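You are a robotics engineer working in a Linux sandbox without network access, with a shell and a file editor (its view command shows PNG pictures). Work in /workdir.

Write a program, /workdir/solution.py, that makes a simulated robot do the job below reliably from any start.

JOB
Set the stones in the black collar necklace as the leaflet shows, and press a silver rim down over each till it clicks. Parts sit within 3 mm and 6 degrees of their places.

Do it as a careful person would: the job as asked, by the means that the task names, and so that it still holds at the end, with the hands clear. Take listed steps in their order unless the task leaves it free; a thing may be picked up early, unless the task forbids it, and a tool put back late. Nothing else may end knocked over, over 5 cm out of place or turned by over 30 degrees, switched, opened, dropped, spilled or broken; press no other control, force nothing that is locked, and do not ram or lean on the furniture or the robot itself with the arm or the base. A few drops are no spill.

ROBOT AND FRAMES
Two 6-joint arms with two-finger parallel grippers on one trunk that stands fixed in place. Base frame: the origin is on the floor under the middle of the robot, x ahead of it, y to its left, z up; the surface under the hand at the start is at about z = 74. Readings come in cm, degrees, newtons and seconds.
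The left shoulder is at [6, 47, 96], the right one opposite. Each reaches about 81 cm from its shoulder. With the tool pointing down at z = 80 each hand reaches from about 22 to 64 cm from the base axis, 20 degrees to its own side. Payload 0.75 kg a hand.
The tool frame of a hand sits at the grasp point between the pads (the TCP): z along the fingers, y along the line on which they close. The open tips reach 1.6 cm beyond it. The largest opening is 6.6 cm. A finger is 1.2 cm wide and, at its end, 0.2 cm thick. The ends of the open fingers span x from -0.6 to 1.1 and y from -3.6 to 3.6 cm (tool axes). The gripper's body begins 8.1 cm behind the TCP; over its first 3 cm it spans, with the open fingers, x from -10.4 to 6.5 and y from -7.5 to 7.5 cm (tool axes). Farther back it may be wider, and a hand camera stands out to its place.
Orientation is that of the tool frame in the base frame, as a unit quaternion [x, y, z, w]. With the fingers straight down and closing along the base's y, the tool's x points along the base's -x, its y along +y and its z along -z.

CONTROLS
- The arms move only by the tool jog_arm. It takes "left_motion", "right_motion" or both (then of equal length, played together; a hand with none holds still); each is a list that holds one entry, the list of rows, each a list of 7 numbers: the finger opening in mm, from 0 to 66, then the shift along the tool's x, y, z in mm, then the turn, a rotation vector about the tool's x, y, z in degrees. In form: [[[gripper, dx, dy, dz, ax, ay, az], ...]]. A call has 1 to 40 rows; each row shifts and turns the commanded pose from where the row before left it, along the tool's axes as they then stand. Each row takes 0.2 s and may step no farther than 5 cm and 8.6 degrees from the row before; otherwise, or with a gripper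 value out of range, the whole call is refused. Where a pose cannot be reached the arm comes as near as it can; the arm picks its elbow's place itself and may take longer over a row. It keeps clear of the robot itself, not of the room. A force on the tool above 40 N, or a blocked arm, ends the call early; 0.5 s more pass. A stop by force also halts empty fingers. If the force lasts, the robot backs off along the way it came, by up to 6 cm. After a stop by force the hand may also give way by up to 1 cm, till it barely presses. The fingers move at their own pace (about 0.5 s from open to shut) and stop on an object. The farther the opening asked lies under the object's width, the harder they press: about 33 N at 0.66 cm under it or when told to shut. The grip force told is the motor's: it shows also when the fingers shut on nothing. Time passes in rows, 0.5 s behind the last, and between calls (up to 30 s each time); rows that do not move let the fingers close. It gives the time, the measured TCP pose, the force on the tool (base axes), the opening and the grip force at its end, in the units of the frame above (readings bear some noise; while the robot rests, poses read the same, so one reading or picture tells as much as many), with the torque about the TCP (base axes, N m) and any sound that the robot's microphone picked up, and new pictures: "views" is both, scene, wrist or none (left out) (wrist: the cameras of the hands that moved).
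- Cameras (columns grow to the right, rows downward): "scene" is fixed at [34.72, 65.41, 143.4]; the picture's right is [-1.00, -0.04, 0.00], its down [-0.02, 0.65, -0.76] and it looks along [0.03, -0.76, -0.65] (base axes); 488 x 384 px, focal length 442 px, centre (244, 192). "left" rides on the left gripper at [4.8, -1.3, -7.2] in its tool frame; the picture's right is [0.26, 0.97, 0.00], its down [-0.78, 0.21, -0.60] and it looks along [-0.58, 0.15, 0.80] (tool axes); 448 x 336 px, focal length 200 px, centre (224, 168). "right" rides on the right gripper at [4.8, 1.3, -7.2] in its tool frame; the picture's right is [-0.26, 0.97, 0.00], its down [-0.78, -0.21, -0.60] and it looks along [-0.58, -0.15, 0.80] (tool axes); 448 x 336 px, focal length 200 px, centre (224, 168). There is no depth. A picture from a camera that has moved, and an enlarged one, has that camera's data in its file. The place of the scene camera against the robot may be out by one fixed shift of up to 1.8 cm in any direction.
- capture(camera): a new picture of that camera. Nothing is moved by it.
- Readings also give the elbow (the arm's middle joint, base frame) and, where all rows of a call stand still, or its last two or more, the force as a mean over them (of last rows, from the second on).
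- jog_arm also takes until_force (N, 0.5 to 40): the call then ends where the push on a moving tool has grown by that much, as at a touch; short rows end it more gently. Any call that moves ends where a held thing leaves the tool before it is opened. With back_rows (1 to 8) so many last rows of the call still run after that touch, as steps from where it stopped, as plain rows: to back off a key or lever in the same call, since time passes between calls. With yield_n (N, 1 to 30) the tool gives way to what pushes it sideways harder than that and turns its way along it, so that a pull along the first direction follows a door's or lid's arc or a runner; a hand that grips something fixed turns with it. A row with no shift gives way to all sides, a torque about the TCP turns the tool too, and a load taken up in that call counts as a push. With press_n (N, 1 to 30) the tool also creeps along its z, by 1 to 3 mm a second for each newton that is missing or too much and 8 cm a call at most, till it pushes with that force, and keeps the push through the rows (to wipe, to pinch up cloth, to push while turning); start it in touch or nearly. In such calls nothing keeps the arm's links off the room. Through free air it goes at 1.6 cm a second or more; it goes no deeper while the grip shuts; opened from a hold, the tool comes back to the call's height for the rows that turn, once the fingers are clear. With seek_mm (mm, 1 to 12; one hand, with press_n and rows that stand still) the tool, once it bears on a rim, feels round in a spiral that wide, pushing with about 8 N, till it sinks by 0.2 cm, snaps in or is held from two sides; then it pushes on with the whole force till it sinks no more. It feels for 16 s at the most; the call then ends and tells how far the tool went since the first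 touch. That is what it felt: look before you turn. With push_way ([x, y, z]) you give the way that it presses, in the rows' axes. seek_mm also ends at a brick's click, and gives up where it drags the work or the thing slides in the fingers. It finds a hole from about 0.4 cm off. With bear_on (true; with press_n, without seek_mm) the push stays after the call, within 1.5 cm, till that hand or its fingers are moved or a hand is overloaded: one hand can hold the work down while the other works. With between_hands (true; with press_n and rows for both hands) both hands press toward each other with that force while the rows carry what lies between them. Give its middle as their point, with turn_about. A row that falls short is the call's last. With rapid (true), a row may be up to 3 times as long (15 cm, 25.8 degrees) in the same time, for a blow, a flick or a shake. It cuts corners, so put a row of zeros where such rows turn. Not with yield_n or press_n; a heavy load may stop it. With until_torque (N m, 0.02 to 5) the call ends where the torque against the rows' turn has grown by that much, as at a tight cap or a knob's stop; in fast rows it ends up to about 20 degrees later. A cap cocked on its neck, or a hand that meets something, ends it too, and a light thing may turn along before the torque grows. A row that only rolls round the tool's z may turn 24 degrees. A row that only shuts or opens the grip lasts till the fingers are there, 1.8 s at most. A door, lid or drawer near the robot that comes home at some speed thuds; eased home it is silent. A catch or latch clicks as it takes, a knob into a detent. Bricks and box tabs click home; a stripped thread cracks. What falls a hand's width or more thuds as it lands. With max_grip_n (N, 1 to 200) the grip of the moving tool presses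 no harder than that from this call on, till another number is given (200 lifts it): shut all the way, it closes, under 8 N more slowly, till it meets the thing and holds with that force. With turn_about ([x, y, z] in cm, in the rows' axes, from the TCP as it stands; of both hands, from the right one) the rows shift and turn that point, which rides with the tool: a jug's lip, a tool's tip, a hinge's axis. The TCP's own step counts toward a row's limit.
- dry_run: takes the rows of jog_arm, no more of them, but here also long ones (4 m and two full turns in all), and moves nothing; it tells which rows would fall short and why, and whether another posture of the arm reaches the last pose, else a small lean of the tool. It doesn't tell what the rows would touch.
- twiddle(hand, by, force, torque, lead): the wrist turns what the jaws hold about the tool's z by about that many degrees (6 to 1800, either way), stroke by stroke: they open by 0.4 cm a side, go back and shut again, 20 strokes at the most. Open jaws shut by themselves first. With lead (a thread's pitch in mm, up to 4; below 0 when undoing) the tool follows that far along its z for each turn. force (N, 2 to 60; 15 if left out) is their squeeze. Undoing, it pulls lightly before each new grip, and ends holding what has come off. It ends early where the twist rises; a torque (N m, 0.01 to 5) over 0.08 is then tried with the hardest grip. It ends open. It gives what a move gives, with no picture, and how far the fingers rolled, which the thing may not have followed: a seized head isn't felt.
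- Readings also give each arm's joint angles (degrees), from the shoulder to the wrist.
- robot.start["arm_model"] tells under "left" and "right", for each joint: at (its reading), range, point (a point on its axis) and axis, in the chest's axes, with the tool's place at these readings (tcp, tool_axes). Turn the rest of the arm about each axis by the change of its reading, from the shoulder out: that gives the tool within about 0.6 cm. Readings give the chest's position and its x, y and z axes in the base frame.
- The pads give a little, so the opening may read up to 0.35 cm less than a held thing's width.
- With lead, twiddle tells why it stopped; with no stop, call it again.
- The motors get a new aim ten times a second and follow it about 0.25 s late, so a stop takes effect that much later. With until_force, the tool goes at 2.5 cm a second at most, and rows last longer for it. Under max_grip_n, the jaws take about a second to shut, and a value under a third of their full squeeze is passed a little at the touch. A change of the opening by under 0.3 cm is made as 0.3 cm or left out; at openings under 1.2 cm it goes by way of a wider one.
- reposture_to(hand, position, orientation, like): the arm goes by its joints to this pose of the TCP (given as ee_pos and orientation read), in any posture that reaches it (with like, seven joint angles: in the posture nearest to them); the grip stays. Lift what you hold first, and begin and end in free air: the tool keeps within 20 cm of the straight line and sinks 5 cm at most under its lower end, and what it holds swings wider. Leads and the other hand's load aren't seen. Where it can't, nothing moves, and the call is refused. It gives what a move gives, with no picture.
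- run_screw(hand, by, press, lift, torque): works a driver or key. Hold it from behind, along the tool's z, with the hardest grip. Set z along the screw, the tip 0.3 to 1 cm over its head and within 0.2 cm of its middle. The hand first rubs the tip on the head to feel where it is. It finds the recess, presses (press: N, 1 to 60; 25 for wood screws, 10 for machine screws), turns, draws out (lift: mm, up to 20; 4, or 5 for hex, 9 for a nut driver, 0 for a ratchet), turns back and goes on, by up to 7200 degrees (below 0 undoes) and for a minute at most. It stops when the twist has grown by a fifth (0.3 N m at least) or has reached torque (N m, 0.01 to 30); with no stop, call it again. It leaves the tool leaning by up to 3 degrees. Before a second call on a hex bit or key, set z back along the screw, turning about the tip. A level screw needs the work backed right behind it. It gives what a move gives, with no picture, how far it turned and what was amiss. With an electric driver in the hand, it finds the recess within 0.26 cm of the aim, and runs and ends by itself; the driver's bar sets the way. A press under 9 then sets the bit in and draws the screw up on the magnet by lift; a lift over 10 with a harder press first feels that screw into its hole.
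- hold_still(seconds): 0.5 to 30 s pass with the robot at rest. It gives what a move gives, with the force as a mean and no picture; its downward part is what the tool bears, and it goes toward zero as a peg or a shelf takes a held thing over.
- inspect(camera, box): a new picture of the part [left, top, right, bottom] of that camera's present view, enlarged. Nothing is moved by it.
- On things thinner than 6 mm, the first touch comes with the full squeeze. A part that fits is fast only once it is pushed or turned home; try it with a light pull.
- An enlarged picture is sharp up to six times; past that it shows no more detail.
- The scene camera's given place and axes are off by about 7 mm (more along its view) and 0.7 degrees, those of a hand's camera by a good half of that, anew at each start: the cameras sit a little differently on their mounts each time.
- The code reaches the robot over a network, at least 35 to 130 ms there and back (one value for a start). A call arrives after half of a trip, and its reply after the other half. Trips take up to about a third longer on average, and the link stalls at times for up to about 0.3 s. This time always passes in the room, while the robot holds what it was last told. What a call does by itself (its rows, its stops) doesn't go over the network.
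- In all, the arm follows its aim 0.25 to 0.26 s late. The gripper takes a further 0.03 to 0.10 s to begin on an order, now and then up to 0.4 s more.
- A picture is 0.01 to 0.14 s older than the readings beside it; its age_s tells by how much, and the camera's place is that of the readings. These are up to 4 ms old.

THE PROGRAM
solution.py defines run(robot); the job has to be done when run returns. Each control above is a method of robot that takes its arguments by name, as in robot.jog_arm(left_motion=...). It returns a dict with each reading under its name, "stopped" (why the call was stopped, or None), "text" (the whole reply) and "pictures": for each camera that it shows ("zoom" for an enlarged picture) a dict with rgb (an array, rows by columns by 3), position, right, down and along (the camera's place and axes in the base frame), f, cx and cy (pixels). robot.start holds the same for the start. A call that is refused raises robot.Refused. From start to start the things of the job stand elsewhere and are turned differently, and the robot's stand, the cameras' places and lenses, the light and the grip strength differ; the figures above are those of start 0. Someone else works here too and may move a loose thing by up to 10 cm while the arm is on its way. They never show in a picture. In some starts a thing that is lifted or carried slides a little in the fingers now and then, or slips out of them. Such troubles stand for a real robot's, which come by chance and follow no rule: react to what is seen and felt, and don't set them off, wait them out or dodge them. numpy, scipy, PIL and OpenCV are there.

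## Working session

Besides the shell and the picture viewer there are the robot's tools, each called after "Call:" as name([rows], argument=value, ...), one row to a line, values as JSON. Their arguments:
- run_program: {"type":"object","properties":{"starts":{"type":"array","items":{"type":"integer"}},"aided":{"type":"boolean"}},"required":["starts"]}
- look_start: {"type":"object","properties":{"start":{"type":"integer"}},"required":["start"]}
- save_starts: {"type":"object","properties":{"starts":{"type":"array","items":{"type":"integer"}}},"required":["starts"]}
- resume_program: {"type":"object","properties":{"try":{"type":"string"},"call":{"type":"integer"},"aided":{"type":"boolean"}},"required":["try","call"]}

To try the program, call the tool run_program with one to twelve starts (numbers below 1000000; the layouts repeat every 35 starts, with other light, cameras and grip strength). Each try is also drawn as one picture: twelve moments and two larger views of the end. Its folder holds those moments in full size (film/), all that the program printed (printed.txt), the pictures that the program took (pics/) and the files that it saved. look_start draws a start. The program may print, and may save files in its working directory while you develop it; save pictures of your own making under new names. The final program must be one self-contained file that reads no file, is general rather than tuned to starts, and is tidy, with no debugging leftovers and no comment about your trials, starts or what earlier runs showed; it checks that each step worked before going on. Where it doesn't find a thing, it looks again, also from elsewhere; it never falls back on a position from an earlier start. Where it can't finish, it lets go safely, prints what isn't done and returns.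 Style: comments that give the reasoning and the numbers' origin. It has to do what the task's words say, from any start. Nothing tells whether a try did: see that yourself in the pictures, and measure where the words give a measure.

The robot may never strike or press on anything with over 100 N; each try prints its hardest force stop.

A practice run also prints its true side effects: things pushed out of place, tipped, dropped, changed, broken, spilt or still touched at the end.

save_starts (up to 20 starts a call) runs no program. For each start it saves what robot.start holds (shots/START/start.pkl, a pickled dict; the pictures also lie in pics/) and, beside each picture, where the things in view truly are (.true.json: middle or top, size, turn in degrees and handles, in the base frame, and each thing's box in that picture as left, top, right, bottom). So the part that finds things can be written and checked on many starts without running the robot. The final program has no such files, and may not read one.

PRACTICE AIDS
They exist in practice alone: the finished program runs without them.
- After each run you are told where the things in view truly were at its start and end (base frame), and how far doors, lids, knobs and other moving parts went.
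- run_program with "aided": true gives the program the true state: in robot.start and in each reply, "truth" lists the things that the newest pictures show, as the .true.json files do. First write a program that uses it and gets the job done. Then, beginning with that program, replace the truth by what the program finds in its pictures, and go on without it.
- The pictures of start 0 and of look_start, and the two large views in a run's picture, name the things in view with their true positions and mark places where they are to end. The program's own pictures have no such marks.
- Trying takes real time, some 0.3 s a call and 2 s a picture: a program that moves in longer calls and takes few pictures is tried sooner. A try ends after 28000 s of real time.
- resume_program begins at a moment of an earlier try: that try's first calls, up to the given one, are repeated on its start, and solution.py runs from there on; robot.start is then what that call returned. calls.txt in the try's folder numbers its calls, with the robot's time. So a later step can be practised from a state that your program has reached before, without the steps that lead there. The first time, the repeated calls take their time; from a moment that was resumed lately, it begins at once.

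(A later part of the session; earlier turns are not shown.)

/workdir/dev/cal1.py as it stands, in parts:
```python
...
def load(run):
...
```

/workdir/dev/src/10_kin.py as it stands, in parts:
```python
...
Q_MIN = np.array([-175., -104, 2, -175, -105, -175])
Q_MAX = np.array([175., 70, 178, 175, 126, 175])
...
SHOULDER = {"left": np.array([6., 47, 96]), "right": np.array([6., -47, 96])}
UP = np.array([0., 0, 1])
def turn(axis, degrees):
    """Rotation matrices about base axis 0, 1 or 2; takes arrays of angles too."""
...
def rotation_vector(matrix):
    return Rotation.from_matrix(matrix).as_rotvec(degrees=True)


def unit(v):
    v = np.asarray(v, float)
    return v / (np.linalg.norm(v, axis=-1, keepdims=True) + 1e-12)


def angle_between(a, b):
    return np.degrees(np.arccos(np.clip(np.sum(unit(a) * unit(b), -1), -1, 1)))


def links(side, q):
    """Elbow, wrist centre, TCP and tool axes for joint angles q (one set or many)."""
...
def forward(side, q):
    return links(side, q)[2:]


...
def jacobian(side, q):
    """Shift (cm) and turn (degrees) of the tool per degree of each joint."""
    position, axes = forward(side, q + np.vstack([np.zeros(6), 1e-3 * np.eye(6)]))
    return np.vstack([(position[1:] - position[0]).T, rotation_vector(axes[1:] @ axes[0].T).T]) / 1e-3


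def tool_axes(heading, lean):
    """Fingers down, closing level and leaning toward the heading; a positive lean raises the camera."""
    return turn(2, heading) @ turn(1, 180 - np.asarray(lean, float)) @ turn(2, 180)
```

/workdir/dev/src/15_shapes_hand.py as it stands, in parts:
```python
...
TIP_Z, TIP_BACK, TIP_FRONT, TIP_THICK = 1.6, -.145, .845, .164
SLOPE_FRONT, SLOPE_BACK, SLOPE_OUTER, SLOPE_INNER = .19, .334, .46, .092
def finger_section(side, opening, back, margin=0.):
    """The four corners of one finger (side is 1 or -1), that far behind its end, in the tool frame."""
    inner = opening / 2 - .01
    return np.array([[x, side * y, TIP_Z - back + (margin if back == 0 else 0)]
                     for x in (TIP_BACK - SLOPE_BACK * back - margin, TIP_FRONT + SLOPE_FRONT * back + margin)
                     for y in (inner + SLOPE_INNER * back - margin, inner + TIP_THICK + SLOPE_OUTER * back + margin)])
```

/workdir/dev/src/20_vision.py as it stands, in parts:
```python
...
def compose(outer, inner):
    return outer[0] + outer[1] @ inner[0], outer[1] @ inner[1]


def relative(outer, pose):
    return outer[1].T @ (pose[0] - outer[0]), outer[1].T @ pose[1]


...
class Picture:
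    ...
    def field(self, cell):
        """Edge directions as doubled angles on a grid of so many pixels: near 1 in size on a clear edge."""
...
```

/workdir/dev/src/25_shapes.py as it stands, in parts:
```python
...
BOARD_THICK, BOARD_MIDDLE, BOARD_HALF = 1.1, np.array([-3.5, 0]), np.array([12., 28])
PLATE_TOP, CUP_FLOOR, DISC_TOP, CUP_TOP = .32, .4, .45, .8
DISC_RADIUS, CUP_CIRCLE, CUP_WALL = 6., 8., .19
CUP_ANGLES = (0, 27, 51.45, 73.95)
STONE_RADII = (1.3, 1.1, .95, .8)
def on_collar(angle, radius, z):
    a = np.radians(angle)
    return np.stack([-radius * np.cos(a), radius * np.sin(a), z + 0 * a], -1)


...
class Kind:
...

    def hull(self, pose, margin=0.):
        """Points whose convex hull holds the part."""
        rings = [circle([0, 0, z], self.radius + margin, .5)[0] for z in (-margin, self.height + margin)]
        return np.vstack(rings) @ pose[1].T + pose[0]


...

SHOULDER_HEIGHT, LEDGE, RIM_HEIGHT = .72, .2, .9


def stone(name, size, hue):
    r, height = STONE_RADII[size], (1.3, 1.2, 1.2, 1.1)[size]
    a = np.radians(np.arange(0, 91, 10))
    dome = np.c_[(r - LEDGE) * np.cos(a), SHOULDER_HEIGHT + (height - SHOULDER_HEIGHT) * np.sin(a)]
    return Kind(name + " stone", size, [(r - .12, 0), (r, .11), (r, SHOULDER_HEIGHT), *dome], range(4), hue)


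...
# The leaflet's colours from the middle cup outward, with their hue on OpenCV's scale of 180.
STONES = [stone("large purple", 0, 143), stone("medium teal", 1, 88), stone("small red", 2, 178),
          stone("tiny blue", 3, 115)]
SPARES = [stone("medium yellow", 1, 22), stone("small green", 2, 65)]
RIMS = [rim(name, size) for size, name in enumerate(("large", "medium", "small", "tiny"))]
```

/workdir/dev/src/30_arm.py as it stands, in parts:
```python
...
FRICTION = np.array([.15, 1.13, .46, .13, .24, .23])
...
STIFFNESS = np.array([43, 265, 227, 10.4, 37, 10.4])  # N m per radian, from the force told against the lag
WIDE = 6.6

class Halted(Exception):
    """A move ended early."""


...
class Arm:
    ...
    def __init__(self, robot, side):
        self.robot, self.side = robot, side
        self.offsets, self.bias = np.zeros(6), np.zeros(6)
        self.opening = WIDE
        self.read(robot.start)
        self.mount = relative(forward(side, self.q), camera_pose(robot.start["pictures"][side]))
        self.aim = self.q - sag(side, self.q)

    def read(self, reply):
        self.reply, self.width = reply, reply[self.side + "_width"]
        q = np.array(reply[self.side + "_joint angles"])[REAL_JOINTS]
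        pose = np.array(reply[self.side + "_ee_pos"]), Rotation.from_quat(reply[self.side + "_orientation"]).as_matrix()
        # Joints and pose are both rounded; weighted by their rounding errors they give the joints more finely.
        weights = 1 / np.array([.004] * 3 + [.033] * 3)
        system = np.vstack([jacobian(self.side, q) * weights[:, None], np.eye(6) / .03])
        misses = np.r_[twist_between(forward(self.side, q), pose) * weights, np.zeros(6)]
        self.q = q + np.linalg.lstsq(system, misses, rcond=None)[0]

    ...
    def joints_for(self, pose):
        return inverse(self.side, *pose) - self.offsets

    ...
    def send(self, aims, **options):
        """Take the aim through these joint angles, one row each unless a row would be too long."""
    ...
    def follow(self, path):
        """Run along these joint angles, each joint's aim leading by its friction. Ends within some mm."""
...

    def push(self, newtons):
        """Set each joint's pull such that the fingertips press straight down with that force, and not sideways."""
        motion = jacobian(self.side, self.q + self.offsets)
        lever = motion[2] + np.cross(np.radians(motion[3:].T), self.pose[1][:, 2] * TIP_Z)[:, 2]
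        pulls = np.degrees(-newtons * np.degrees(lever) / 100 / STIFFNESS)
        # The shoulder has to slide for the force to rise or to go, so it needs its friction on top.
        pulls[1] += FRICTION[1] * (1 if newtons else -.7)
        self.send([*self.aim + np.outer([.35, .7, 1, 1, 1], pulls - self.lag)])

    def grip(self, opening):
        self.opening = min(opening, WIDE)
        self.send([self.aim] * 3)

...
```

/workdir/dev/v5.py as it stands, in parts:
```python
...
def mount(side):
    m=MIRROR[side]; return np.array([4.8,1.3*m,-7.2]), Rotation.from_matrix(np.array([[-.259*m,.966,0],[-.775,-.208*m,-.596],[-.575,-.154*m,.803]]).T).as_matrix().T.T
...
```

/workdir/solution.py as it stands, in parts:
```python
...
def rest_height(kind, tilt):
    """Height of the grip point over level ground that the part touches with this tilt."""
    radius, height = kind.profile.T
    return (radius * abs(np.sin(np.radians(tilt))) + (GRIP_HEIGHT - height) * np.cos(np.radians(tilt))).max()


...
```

View /workdir/dev/m.png

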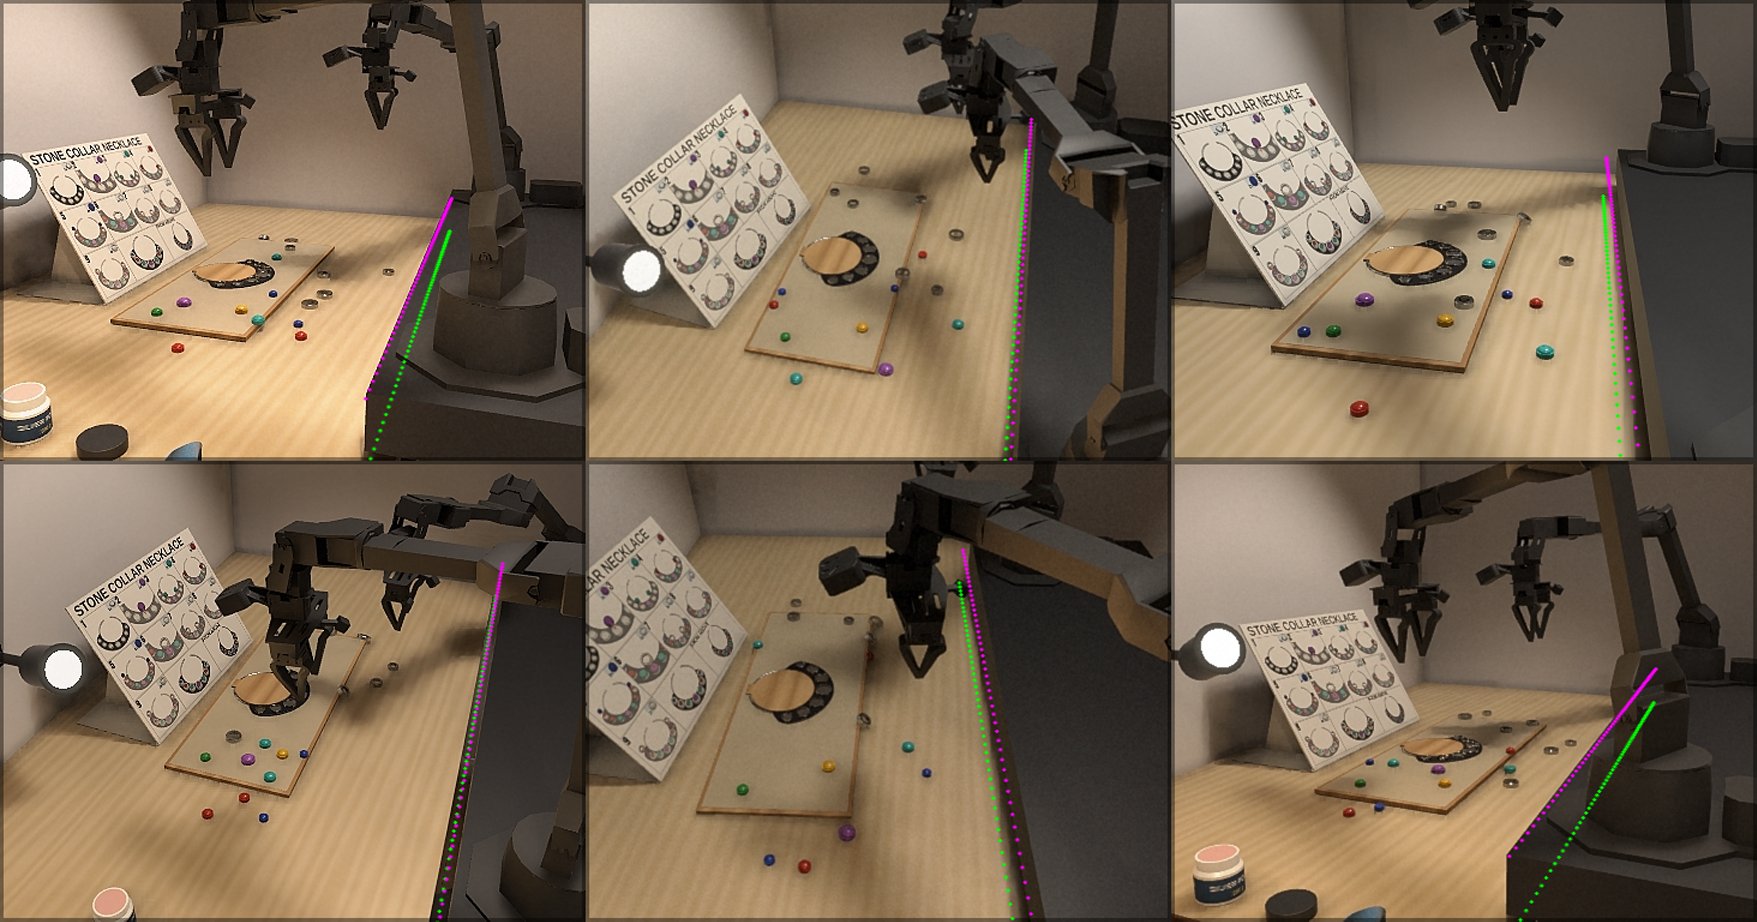

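```bash
cd /workdir/dev
python3 - <<'E'
s=open('src/25_shapes.py').read()
s=s.replace('''STONES = [stone("large purple", 0, 143), stone("medium teal", 1, 88), stone("small red", 2, 178),
          stone("tiny blue", 3, 115)]
SPARES = [stone("medium yellow", 1, 22), stone("small green", 2, 65)]''','''STONES = [stone("large purple", 0, 149), stone("medium teal", 1, 86), stone("small red", 2, 3), stone("tiny blue", 3, 115)]
SPARES = [stone("medium yellow", 1, 20), stone("small green", 2, 58)]''')
s=s.replace('''    def hull(self, pose, margin=0.):''','''    def rest_height(self, tilt):
        """Height of the grip point over level ground that the part touches with this tilt."""
        radius, height = self.profile.T
        return (radius * abs(np.sin(np.radians(tilt))) + (GRIP_HEIGHT - height) * np.cos(np.radians(tilt))).max()

    def hull(self, pose, margin=0.):''')
s=s.replace('''SHOULDER_HEIGHT, LEDGE, RIM_HEIGHT = .72, .2, .9
''','''SHOULDER_HEIGHT, LEDGE, RIM_HEIGHT = .72, .2, .9
GRIP_HEIGHT = .5    # the grip point, on a part's axis: within its straight wall and about at its centre of mass


def grip_point(pose):
    return pose[0] + GRIP_HEIGHT * pose[1][:, 2]
''')
open('src/25_shapes.py','w').write(s)

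s=open('src/30_arm.py').read()
s=s.replace('''        self.opening = WIDE
''','''        self.opening, self.clicked = WIDE, False
''')
s=s.replace('''        self.reply, self.width = reply, reply[self.side + "_width"]
''','''        self.reply, self.width = reply, reply[self.side + "_width"]
        self.force = np.array(reply[self.side + "_wrist_force"])
        self.clicked |= "snap" in str(reply.get("heard"))
''')
a=s.index('    def push(self'); b=s.index('    def grip(self')
s=s[:a]+'''    def push(self, newtons, anchor):
        """Set each joint's pull such that the fingertips press straight down with about that force. The joints that
        could take them sideways are drawn back to the anchor's angles, or the loose board would creep along."""
        motion = jacobian(self.side, self.q + self.offsets)
        lever = motion[2] + np.cross(np.radians(motion[3:].T), self.pose[1][:, 2] * TIP_Z)[:, 2]
        pulls = np.degrees(-newtons * np.degrees(lever) / 100 / STIFFNESS)
        # The shoulder has to slide for the force to rise, and its friction grows with the load.
        pulls[1] = 1.3 * pulls[1] + FRICTION[1]
        self.send([*self.aim + np.outer([.35, .7, 1, 1, 1], pulls - self.lag + (anchor - self.q) * [1, 0, 0, 1, 1, 1])])

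    def relax(self):
        """Take all pull off the joints, so that the hand doesn't spring when it lets go."""
        for _ in range(2):
            self.send([*self.aim + np.outer([.5, 1, 1], FRICTION * [0, .3, 0, 0, 0, 0] - self.lag)])

'''+s[b:]
open('src/30_arm.py','w').write(s)
E
cat > src/35_room.py <<'E'
# ---------------------------------------------------------------- what stands where, and room for the hand
STAND_FRONT, STAND_TOP = 18., 83.3  # the robot's own stand
CLUTTER = 52.   # from this far beside the collar on, jars and the like stand on the table, up to 10 cm tall
TALLEST = 2.4   # cm over the board: a large rim on its edge beside it, or any part lying on it, is no higher
COLLAR_RADIUS = 10.


@dataclass(eq=False)
class Cup:
    size: int
    angle: float

    def pose(self, collar, z=CUP_FLOOR):
        return compose(collar, (on_collar(self.angle, CUP_CIRCLE, z), np.eye(3)))


@dataclass(eq=False)
class Part:
    kind: Kind
    pose: tuple
    merit: float = 0        # of its fit in the survey
    examined: bool = False  # whether its kind and pose come from a close look
    cup: Cup = None         # once it is home
    grasps: list = field(default_factory=list)  # the tool axes that it has been taken with

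    @property
    def axis(self):
        return self.pose[1][:, 2]

    @property
    def middle(self):
        return self.pose[0] + self.axis * self.kind.height / 2

    @property
    def tilt(self):
        return angle_between(self.axis, UP)


def hand_points(opening):
    """Points on the fingers and on the low edges of the gripper's body, in the tool frame."""
    points = []
    for side in (1, -1):
        for back in (0, .3, .6, 1, 1.5, 2.2, 3.2, 4.5, 6):
            inner_back, outer_back, inner_front, outer_front = finger_section(side, opening, back)
            points += [inner_back, inner_front, *np.linspace(outer_back, outer_front, 4)]
    rails = (-10.4, -9.6), (-10.4, -8.1), (-8.9, -8.1), (5, -8.1), (6.5, -8.1), (6.5, -9.6)
    points += [[x, y, z] for x, z in rails for y in np.linspace(-7.5, 7.5, 11)]
    return np.array(points + [[x, y, -16] for x in (-10.4, 9) for y in (-7.5, 7.5)])


# The corners of the open fingers' ends, of the body's front and of the body with the camera farther back.
CORNERS = np.array([[x, y, z] for xs, width, z in (((-.2, .9), 3.6, TIP_Z), ((-10.4, 6.5), 7.5, -8.1), ((-10.4, 9), 7.5, -16))
                    for x in xs for y in (width, -width)])


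def above(across, up):
    """Distance to a thing that reaches down to the table, from the distances to its side and to its top."""
    return np.where((across > 0) & (up > 0), np.hypot(across, up), np.maximum(across, up))


class Room:
    def __init__(self, collar):
        self.collar = collar
        self.parts = []
        self.cups = [Cup(size, angle) for size, a in enumerate(CUP_ANGLES) for angle in sorted({a, -a})]

    @property
    def board_top(self):
        return self.collar[0][2]

    def local(self, points):
        return (points - self.collar[0]) @ self.collar[1]

    def beside_board(self, points):
        """Distance from the board's edge, below zero on the board."""
        return (abs(self.local(points)[..., :2] - BOARD_MIDDLE) - BOARD_HALF).max(-1)

    def beside_collar(self, points):
        return np.linalg.norm(self.local(points)[..., :2], axis=-1) - COLLAR_RADIUS

    def ground(self, point):
        """The height of what a part lies on whose middle is there."""
        if self.beside_collar(point) < 0:
            return self.board_top + PLATE_TOP
        return self.board_top - BOARD_THICK * (self.beside_board(point) > .4)

    def on_table(self, points):
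        """Whether points lie on the table's free part, between the robot's stand and the leaflet."""
        x, y, _ = np.moveaxis(self.local(points), -1, 0)
        behind_board = x - BOARD_MIDDLE[0] - BOARD_HALF[0]
        return (points[..., 0] > STAND_FRONT + 1) & (abs(y) < CLUTTER) & (behind_board < np.where(abs(y) < 20, 1, 6))

    def move_collar(self, seen):
        """The board is loose and creeps under a push; what lies on it goes along."""
        collar = np.r_[seen[0][:2], self.board_top], turn(2, rotation_vector(seen[1])[2])
        for part in self.parts:
            if self.beside_board(part.middle) < .4:
                part.pose = compose(collar, relative(self.collar, part.pose))
        self.collar = collar

    def furniture(self, points):
        """Distance from the stand, the clutter and the leaflet, which rises from just behind the board and leans
        back by 28 degrees; a lamp stands to its left."""
        x, y, z = np.moveaxis(self.local(points), -1, 0)
        leaflet = BOARD_MIDDLE[0] + BOARD_HALF[0] + .5 + np.where(y < 24, .46 * (z + BOARD_THICK), 6) - x
        return np.min([leaflet, above(CLUTTER - abs(y), z - 10), above(points[..., 0] - STAND_FRONT, points[..., 2] - STAND_TOP) - 1], 0)

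    def posts(self, without=()):
        """Everything on the table and the board as upright cylinders: x, y, top and radius."""
        posts = [(*self.collar[0] + DISC_TOP * UP, COLLAR_RADIUS)]
        posts += [(*cup.pose(self.collar, CUP_TOP)[0], STONE_RADII[cup.size] + CUP_WALL)
                  for cup in self.cups if cup not in without]
        for part in self.parts:
            if part in without or part.cup in without:
                continue
            kind = part.kind
            if part.cup and kind.hue:
                posts += [(*part.pose[0] + SHOULDER_HEIGHT * UP, kind.radius),
                          (*part.pose[0] + kind.height * UP, kind.radius - LEDGE - .1)]
            else:
                # Only a part that is home is known to the mm.
                hull = kind.hull(part.pose, 0 if part.cup else .25)
                posts.append((*part.middle[:2], hull[:, 2].max(), np.linalg.norm((hull - part.middle)[:, :2], axis=1).max()))
        return np.array(posts)

    def gaps(self, points, posts):
        """Distance of points from the nearest of the posts and the furniture."""
        gaps = self.furniture(points)
        low = points[..., 2] < self.board_top + 5
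        near = points[low]
        gap = above(np.linalg.norm(near[:, None, :2] - posts[:, :2], axis=2) - posts[:, 3], near[:, 2:] - posts[:, 2])
        gaps[low] = np.minimum(gaps[low], gap.min(1))
        return gaps

    def headroom(self, poses):
        """How far the open hand stays from the furniture and above all that lies about."""
        points = poses[0][..., None, :] + CORNERS @ np.swapaxes(poses[1], -1, -2)
        return np.minimum(self.furniture(points), points[..., 2] - self.board_top - TALLEST).min(-1)


def strain(q):
    """How awkward a posture is; infinite where the arm can't take it or follows its aim badly."""
    _, shoulder, elbow, forearm, wrist, roll = np.moveaxis(q, -1, 0)
    with np.errstate(invalid="ignore"):
        # Nearly stretched, or with the wrist nearly straight, small steps of the hand need large ones of the joints.
        fine = (shoulder < 67) & (elbow > 34) & (elbow < 165) & (abs(forearm) < 100) & (wrist > 18) & (wrist < 120) \
            & (abs(roll) < 168)
    cost = (np.maximum(60 - elbow, 0) / 15) ** 2 + (np.maximum(35 - wrist, 0) / 12) ** 2 + (forearm / 70) ** 2 \
        + (np.maximum(abs(roll) - 150, 0) / 20) ** 2 + (np.maximum(elbow - 140, 0) / 15) ** 2
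    return np.where(fine, cost, np.inf)


def effort(q, other):
    """About the seconds that the arm takes between two postures."""
    return (abs(q - other) * [1.5, 1.5, 1.5, 1, 1, 1]).max(-1) / 40


def route(arm, room, start, goal):
    """Joint angles along a free way on which the TCP goes straight if it can, or None."""
    q = np.linspace(start, goal, 21)
    position, axes = forward(arm.side, q + arm.offsets)
    line = np.linspace(position[0], position[-1], 21)
    need = min(room.headroom((position[[0, -1]], axes[[0, -1]])).min() - .3, 1)
    for share, rise in ((1, 0), (1, 2), (.5, 3), (0, 3), (.5, 6), (0, 6), (0, 10), (0, 0)):
        way = position + share * (line - position) + rise * np.sin(np.linspace(0, np.pi, 21))[:, None] * UP
        path = arm.joints_for((way, axes)) if share or rise else q
        with np.errstate(invalid="ignore"):
            smooth = abs(np.diff(path, axis=0)).max() < 25 and path[:, 2].min() > min(start[2], goal[2], 32) - 1 \
                and (path > Q_MIN + 2).all() and (path < Q_MAX - 2).all() and path[:, 4].min() > min(start[4], goal[4], 12) - 1
        if smooth and room.headroom((way, axes)).min() > need:
            # Rows of at most 3.5 cm and 7.5 degrees.
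            turns = np.linalg.norm(rotation_vector(np.swapaxes(axes[:-1], 1, 2) @ axes[1:]), axis=1)
            rows = np.r_[0, np.cumsum(np.maximum(np.linalg.norm(np.diff(way, axis=0), axis=1) / 3.5, turns / 7.5) + 1e-6)]
            at = np.linspace(0, rows[-1], int(np.ceil(rows[-1])) + 1)[1:]
            return np.stack([np.interp(at, rows, column) for column in path.T], 1)
    return None


def drawn_in(q, share):
    """The posture on the way to one with the hand 20 cm up, well away from everything, and not swung round."""
    return q + share * (np.r_[q[0], 5, 105, q[3], 60, q[5]] - q)


def travel(arm, room, pose):
    """Through free air to a pose; where there is no direct way, the hand swings round with the arm drawn in."""
    start, goal = arm.q, arm.joints_for(pose)
    if np.isfinite(goal).all():
        for share in (0, .3, .6, 1):
            stops = [start, drawn_in(start, share), drawn_in(goal, share), goal] if share else [start, goal]
            legs = [route(arm, room, a, b) for a, b in zip(stops, stops[1:])]
            if all(leg is not None for leg in legs):
                return arm.follow(np.vstack(legs))
    raise Failed("no free way")


def rise(arm, room, clearance=1.):
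    """Straight up till the hand is over all that lies about; at full stretch also a little toward the shoulder."""
    position, axes = arm.pose
    lowest = (position + CORNERS @ axes.T)[:, 2].min()
    height = room.board_top + TALLEST + clearance - lowest
    if height > .3:
        inward = unit((SHOULDER[arm.side] - position) * [1, 1, 0])
        for slant in (0, .2, .5, 1):
            path = arm.joints_for((position + np.outer([.3, .6, 1], height * (UP + slant * inward)), axes))
            if np.isfinite(path).all() and (path[:, 2] > 25).all():
                return arm.follow(path)


# In the hand camera's picture, this ray (column 224, row 70) passes well over the fingertips.
CLEAR_RAY = unit([0, -.49, 1])


def views(arm, room, point, distance):
    """Postures from which the camera sees a point at that distance: joints, tool poses, sight lines and strain."""
    heading, lean = (grid.ravel() for grid in np.meshgrid(np.arange(0, 360, 12), np.arange(-54, 43, 6)))
    axes = tool_axes(heading, lean)
    sight = axes @ arm.mount[1] @ CLEAR_RAY
    position = point - distance * sight - axes @ arm.mount[0]
    q = arm.joints_for((position, axes))
    cost = np.where(room.headroom((position, axes)) > 1 + distance / 12, strain(q), np.inf)
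    good = np.isfinite(cost)
    return q[good], list(zip(position[good], axes[good])), sight[good], cost[good]
E
python3 - <<'E'
s=open('/workdir/dev/src/30_arm.py').read()
s=s.replace('''class Halted(Exception):
    """A move ended early."""
''','''class Failed(Exception):
    """A step didn't work."""


class Halted(Failed):
    """A move ended early, so the arm's aim isn't known any more."""
''')
open('/workdir/dev/src/30_arm.py','w').write(s)
E
cat > src/60_plan.py <<'E'
# ---------------------------------------------------------------- choosing a grasp
# The fingers always close level and across the part's axis. A grasp then has one angle of its own, its slant:
# the lean that the tool has when the part in it is level.
TIP_GAP = .25                   # the fingertips stay this far over the part's base, so that it can enter its cup
LEAN_RANGE = -56, 46            # beyond these the gripper's body is lower than the fingertips' ground
HEADINGS = np.arange(0, 360, 7.5)
DETOUR = 14                     # the cost of laying a part down and taking it up again


def wrapped(degrees):
    return (degrees + 180) % 360 - 180


def slant_of(axis_in_tool):
    return np.degrees(np.arctan2(axis_in_tool[..., 0], -axis_in_tool[..., 2]))


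def pad_point(limits):
    """Where the grip point goes in the tool frame: as far inside the pads as it can while, for each (lean, depth)
    of the limits, the fingertips reach no more than the depth below it."""
    x, back = (grid.ravel() for grid in np.meshgrid(np.arange(-.2, .9, .02), np.arange(0, .7, .02)))
    inside = np.min([back, x - TIP_BACK + SLOPE_BACK * back, TIP_FRONT + SLOPE_FRONT * back - x], 0)
    worth = np.minimum(inside, .45) - .05 * (abs(x - .35) + back)
    for lean, depth in limits:
        sine, cosine = np.sin(np.radians(lean)), np.cos(np.radians(lean))
        worth -= 10 * np.maximum(back * cosine + np.maximum((x - TIP_BACK) * sine, (x - TIP_FRONT) * sine) - depth, 0)
    best = worth.argmax()
    return np.array([x[best], 0, TIP_Z - back[best]])


def flop(arm, q):
    """Near 1 where the hand's weight doesn't hold the wrist to one side of its play, so that it may swing unseen."""
    elbow, wrist, tcp, axes = links(arm.side, q)
    moment = np.cross(tcp + axes @ [-2, 0, -10] - wrist, UP)
    forearm = unit(wrist - elbow)
    about = np.stack([forearm, unit(np.cross(forearm, axes[..., 2]))])
    return np.exp(-((about * moment).sum(-1) / .8) ** 2).sum(0)


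def stance_cost(arm, room, poses, opening, posts, beside_board=False):
    """What speaks against having the tool in each of these poses; infinite where it can't be."""
    q = arm.joints_for(poses)
    cost = strain(q)
    good = np.flatnonzero(np.isfinite(cost))
    if len(good):
        local = hand_points(opening)
        body = local[:, 2] < -8
        points = poses[0][good, None] + local @ np.swapaxes(poses[1][good], 1, 2)
        gaps, height = room.gaps(points, posts), points[..., 2] - room.board_top
        board = above(room.beside_board(points), height)
        fingers = np.minimum(gaps, board if beside_board else np.inf)[:, ~body].min(1)
        hand = np.min([gaps, board, height + BOARD_THICK], 0)[:, body].min(1)
        cost[good] += np.where((fingers > -.2) & (hand > .15), 0, np.inf) + .7 * flop(arm, q[good]) \
            + 6 * np.exp(-np.maximum(fingers, -.2) / .15) + np.exp(-np.maximum(fingers, 0) / .6) \
            + 5 * np.exp(-np.maximum(hand, 0) / .5)
    return cost


@dataclass
class Put:
    cost: float
    axes: np.ndarray
    spot: np.ndarray = None  # where the grip point is to be; None for the part's cup
    tilt: float = 0


@dataclass
class Plan:
    cost: float
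    arm: Arm
    axes: np.ndarray
    pad: np.ndarray
    opening: float


class Planner:
    """Finds how a part can be brought to a cup, or a step nearer to it."""

    def __init__(self, arms, room, part, cup):
        self.arms, self.room, self.part, self.cup, self.kind = arms, room, part, cup, part.kind
        beside = [other for other in room.cups if np.linalg.norm(other.pose(room.collar)[0] - part.pose[0]) < 1]
        self.posts = room.posts([part, *beside])
        self.posts_at_cup = room.posts([part, cup])
        self.spots = {}

    def into_cup(self, arm, slant, pad):
        if not -40 <= slant <= 40:
            return Put(np.inf, None)
        axes = tool_axes(HEADINGS, slant)
        point = grip_point(self.cup.pose(self.room.collar))
        cost = stance_cost(arm, self.room, (point - axes @ pad, axes), 2 * self.kind.radius + .3, self.posts_at_cup)
        # From about 22 degrees of lean the camera sees the cup best.
        return Put(cost.min() + ((slant - 22) / 30) ** 2, axes[cost.argmin()])

    def free_spots(self, arm, takers):
        """A few places with nothing near, in easy reach of this arm and of one of those that take the part on."""
        if (arm, takers) not in self.spots:
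            room = self.room
            grid = np.array([[x, y, 0.] for x in range(28, 58, 2) for y in range(-36, 37, 2)])
            room_round = np.min([(np.linalg.norm(grid[:, None, :2] - self.posts[:, :2], axis=2) - self.posts[:, 3]).min(1),
                                 abs(room.beside_board(grid)) + .5], 0)

            def stretch(hand):
                return (np.maximum(abs(np.linalg.norm((grid - SHOULDER[hand.side])[:, :2], axis=1) - 46) - 5, 0) / 5) ** 2

            cost = stretch(arm) + np.min([stretch(taker) for taker in takers], 0) + 60 * np.exp(-room_round / 1.1) \
                + .02 * np.linalg.norm((grid - self.part.middle)[:, :2], axis=1) + .1 * np.maximum(32 - grid[:, 0], 0)
            spots = self.spots[arm, takers] = []
            for _ in range(3):
                best = grid[cost.argmin()]
                spots.append((cost.min(), best + room.ground(best) * UP))
                cost = np.where(np.linalg.norm(grid - best, axis=1) < 7, np.inf, cost)
        return self.spots[arm, takers]

    def onto_table(self, arm, slant, pad, takers):
        """Lay the part flat, or nearly so that it drops flat. Where the tool can't lean far enough for that, as with
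        a part that lay upside down, stand it on its edge: that leaves a quarter turn for the next grasp."""
        best = Put(np.inf, None)
        tilts = [tilt for tilt in (0, 10, -10, 20, -20, 86, -86) if LEAN_RANGE[0] <= wrapped(slant + tilt) <= LEAN_RANGE[1]]
        for tilt in [tilt for tilt in tilts if abs(tilt) < 45] or tilts:
            lean, on_edge = wrapped(slant + tilt), abs(tilt) > 45
            axes = tool_axes(HEADINGS, lean)
            for spot_cost, spot in self.free_spots(arm, (arm,) if on_edge else takers):
                point = spot + self.kind.rest_height(tilt) * UP
                cost = spot_cost + stance_cost(arm, self.room, (point - axes @ pad, axes), 2 * self.kind.radius + 1.2, self.posts)
                if on_edge:
                    # The next grasp comes from the side of the part's top.
                    again = tool_axes(HEADINGS + 180 * (tilt > 0), -48)
                    cost += DETOUR + stance_cost(arm, self.room, (point - again @ pad, again), 2 * self.kind.radius + 1.2, self.posts)
                else:
                    cost += (tilt / 10) ** 2
                if DETOUR + cost.min() < best.cost:
                    best = Put(DETOUR + cost.min(), axes[cost.argmin()], point, tilt)
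        return best

    def takers(self):
        """The arms that can set a part in this cup."""
        costs = [min(self.into_cup(arm, slant, pad_point([(slant, GRIP_HEIGHT - TIP_GAP)])).cost for slant in range(-36, 39, 6))
                 for arm in self.arms]
        return tuple(arm for arm, cost in zip(self.arms, costs) if cost <= min(costs) + 4)

    def grasps(self):
        """The ways to take the part as it lies, each with its slant."""
        part, kind, room = self.part, self.kind, self.room
        level = abs(part.axis[2]) > .96
        azimuth = np.degrees(np.arctan2(part.axis[1], part.axis[0]))
        point = grip_point(part.pose)
        for headings in [HEADINGS] if level else [azimuth + back + np.array([-6, 0, 6]) for back in (0, 180)]:
            upright = part.axis @ tool_axes(headings, 0)
            for slant in range(-180, 180, 3):
                leans = wrapped(slant - slant_of(upright))
                lean = np.median(leans)
                if not LEAN_RANGE[0] <= lean <= LEAN_RANGE[1] or 78 < abs(slant) < 120:
                    continue
                # The fingertips keep off the ground here, and off it again when the part is level or on its edge.
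                later = (slant, GRIP_HEIGHT - TIP_GAP) if abs(slant) < 90 else \
                    (wrapped(slant + 86 * np.sign(slant) * -1), kind.radius - TIP_GAP)
                pad = pad_point([(lean, kind.rest_height(part.tilt) - TIP_GAP + .05 * (part.tilt > 90)), later])
                axes = tool_axes(headings, leans)
                extra = (upright[:, 1] / .08) ** 2 + np.where((leans < LEAN_RANGE[0]) | (leans > LEAN_RANGE[1]), np.inf, 0)
                for before in part.grasps:
                    extra += 3 * (np.einsum("nij,ij->n", axes, before) > 2.85)
                for arm in self.arms:
                    for spare in (1.2, .6):
                        opening = 2 * kind.radius + spare
                        cost = extra + (1.2 - spare) * 3 + stance_cost(arm, room, (point - axes @ pad, axes), opening, self.posts,
                                                                       level and room.beside_board(point) > .4)
                        if np.isfinite(cost.min()):
                            yield slant, Plan(cost.min(), arm, axes[cost.argmin()], pad, opening)
                        if cost.min() < 3 or not np.isfinite(strain(arm.joints_for((point - axes @ pad, axes)))).any():
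                            break

    def best(self):
        """The grasp that is best together with what follows it, or None."""
        grasps = sorted(self.grasps(), key=lambda entry: entry[1].cost)
        least, best = np.inf, None
        for slant, plan in grasps:
            if plan.cost < least:
                total = plan.cost + self.into_cup(plan.arm, slant, plan.pad).cost
                least, best = (total, plan) if total < least else (least, best)
        takers = self.takers() if least > DETOUR else ()
        for slant, plan in grasps:
            if plan.cost + DETOUR < least:
                total = plan.cost + self.onto_table(plan.arm, slant, plan.pad, takers).cost
                least, best = (total, plan) if total < least else (least, best)
        if best:
            best.cost = least
        return best
E
```

```text
(no output)
```

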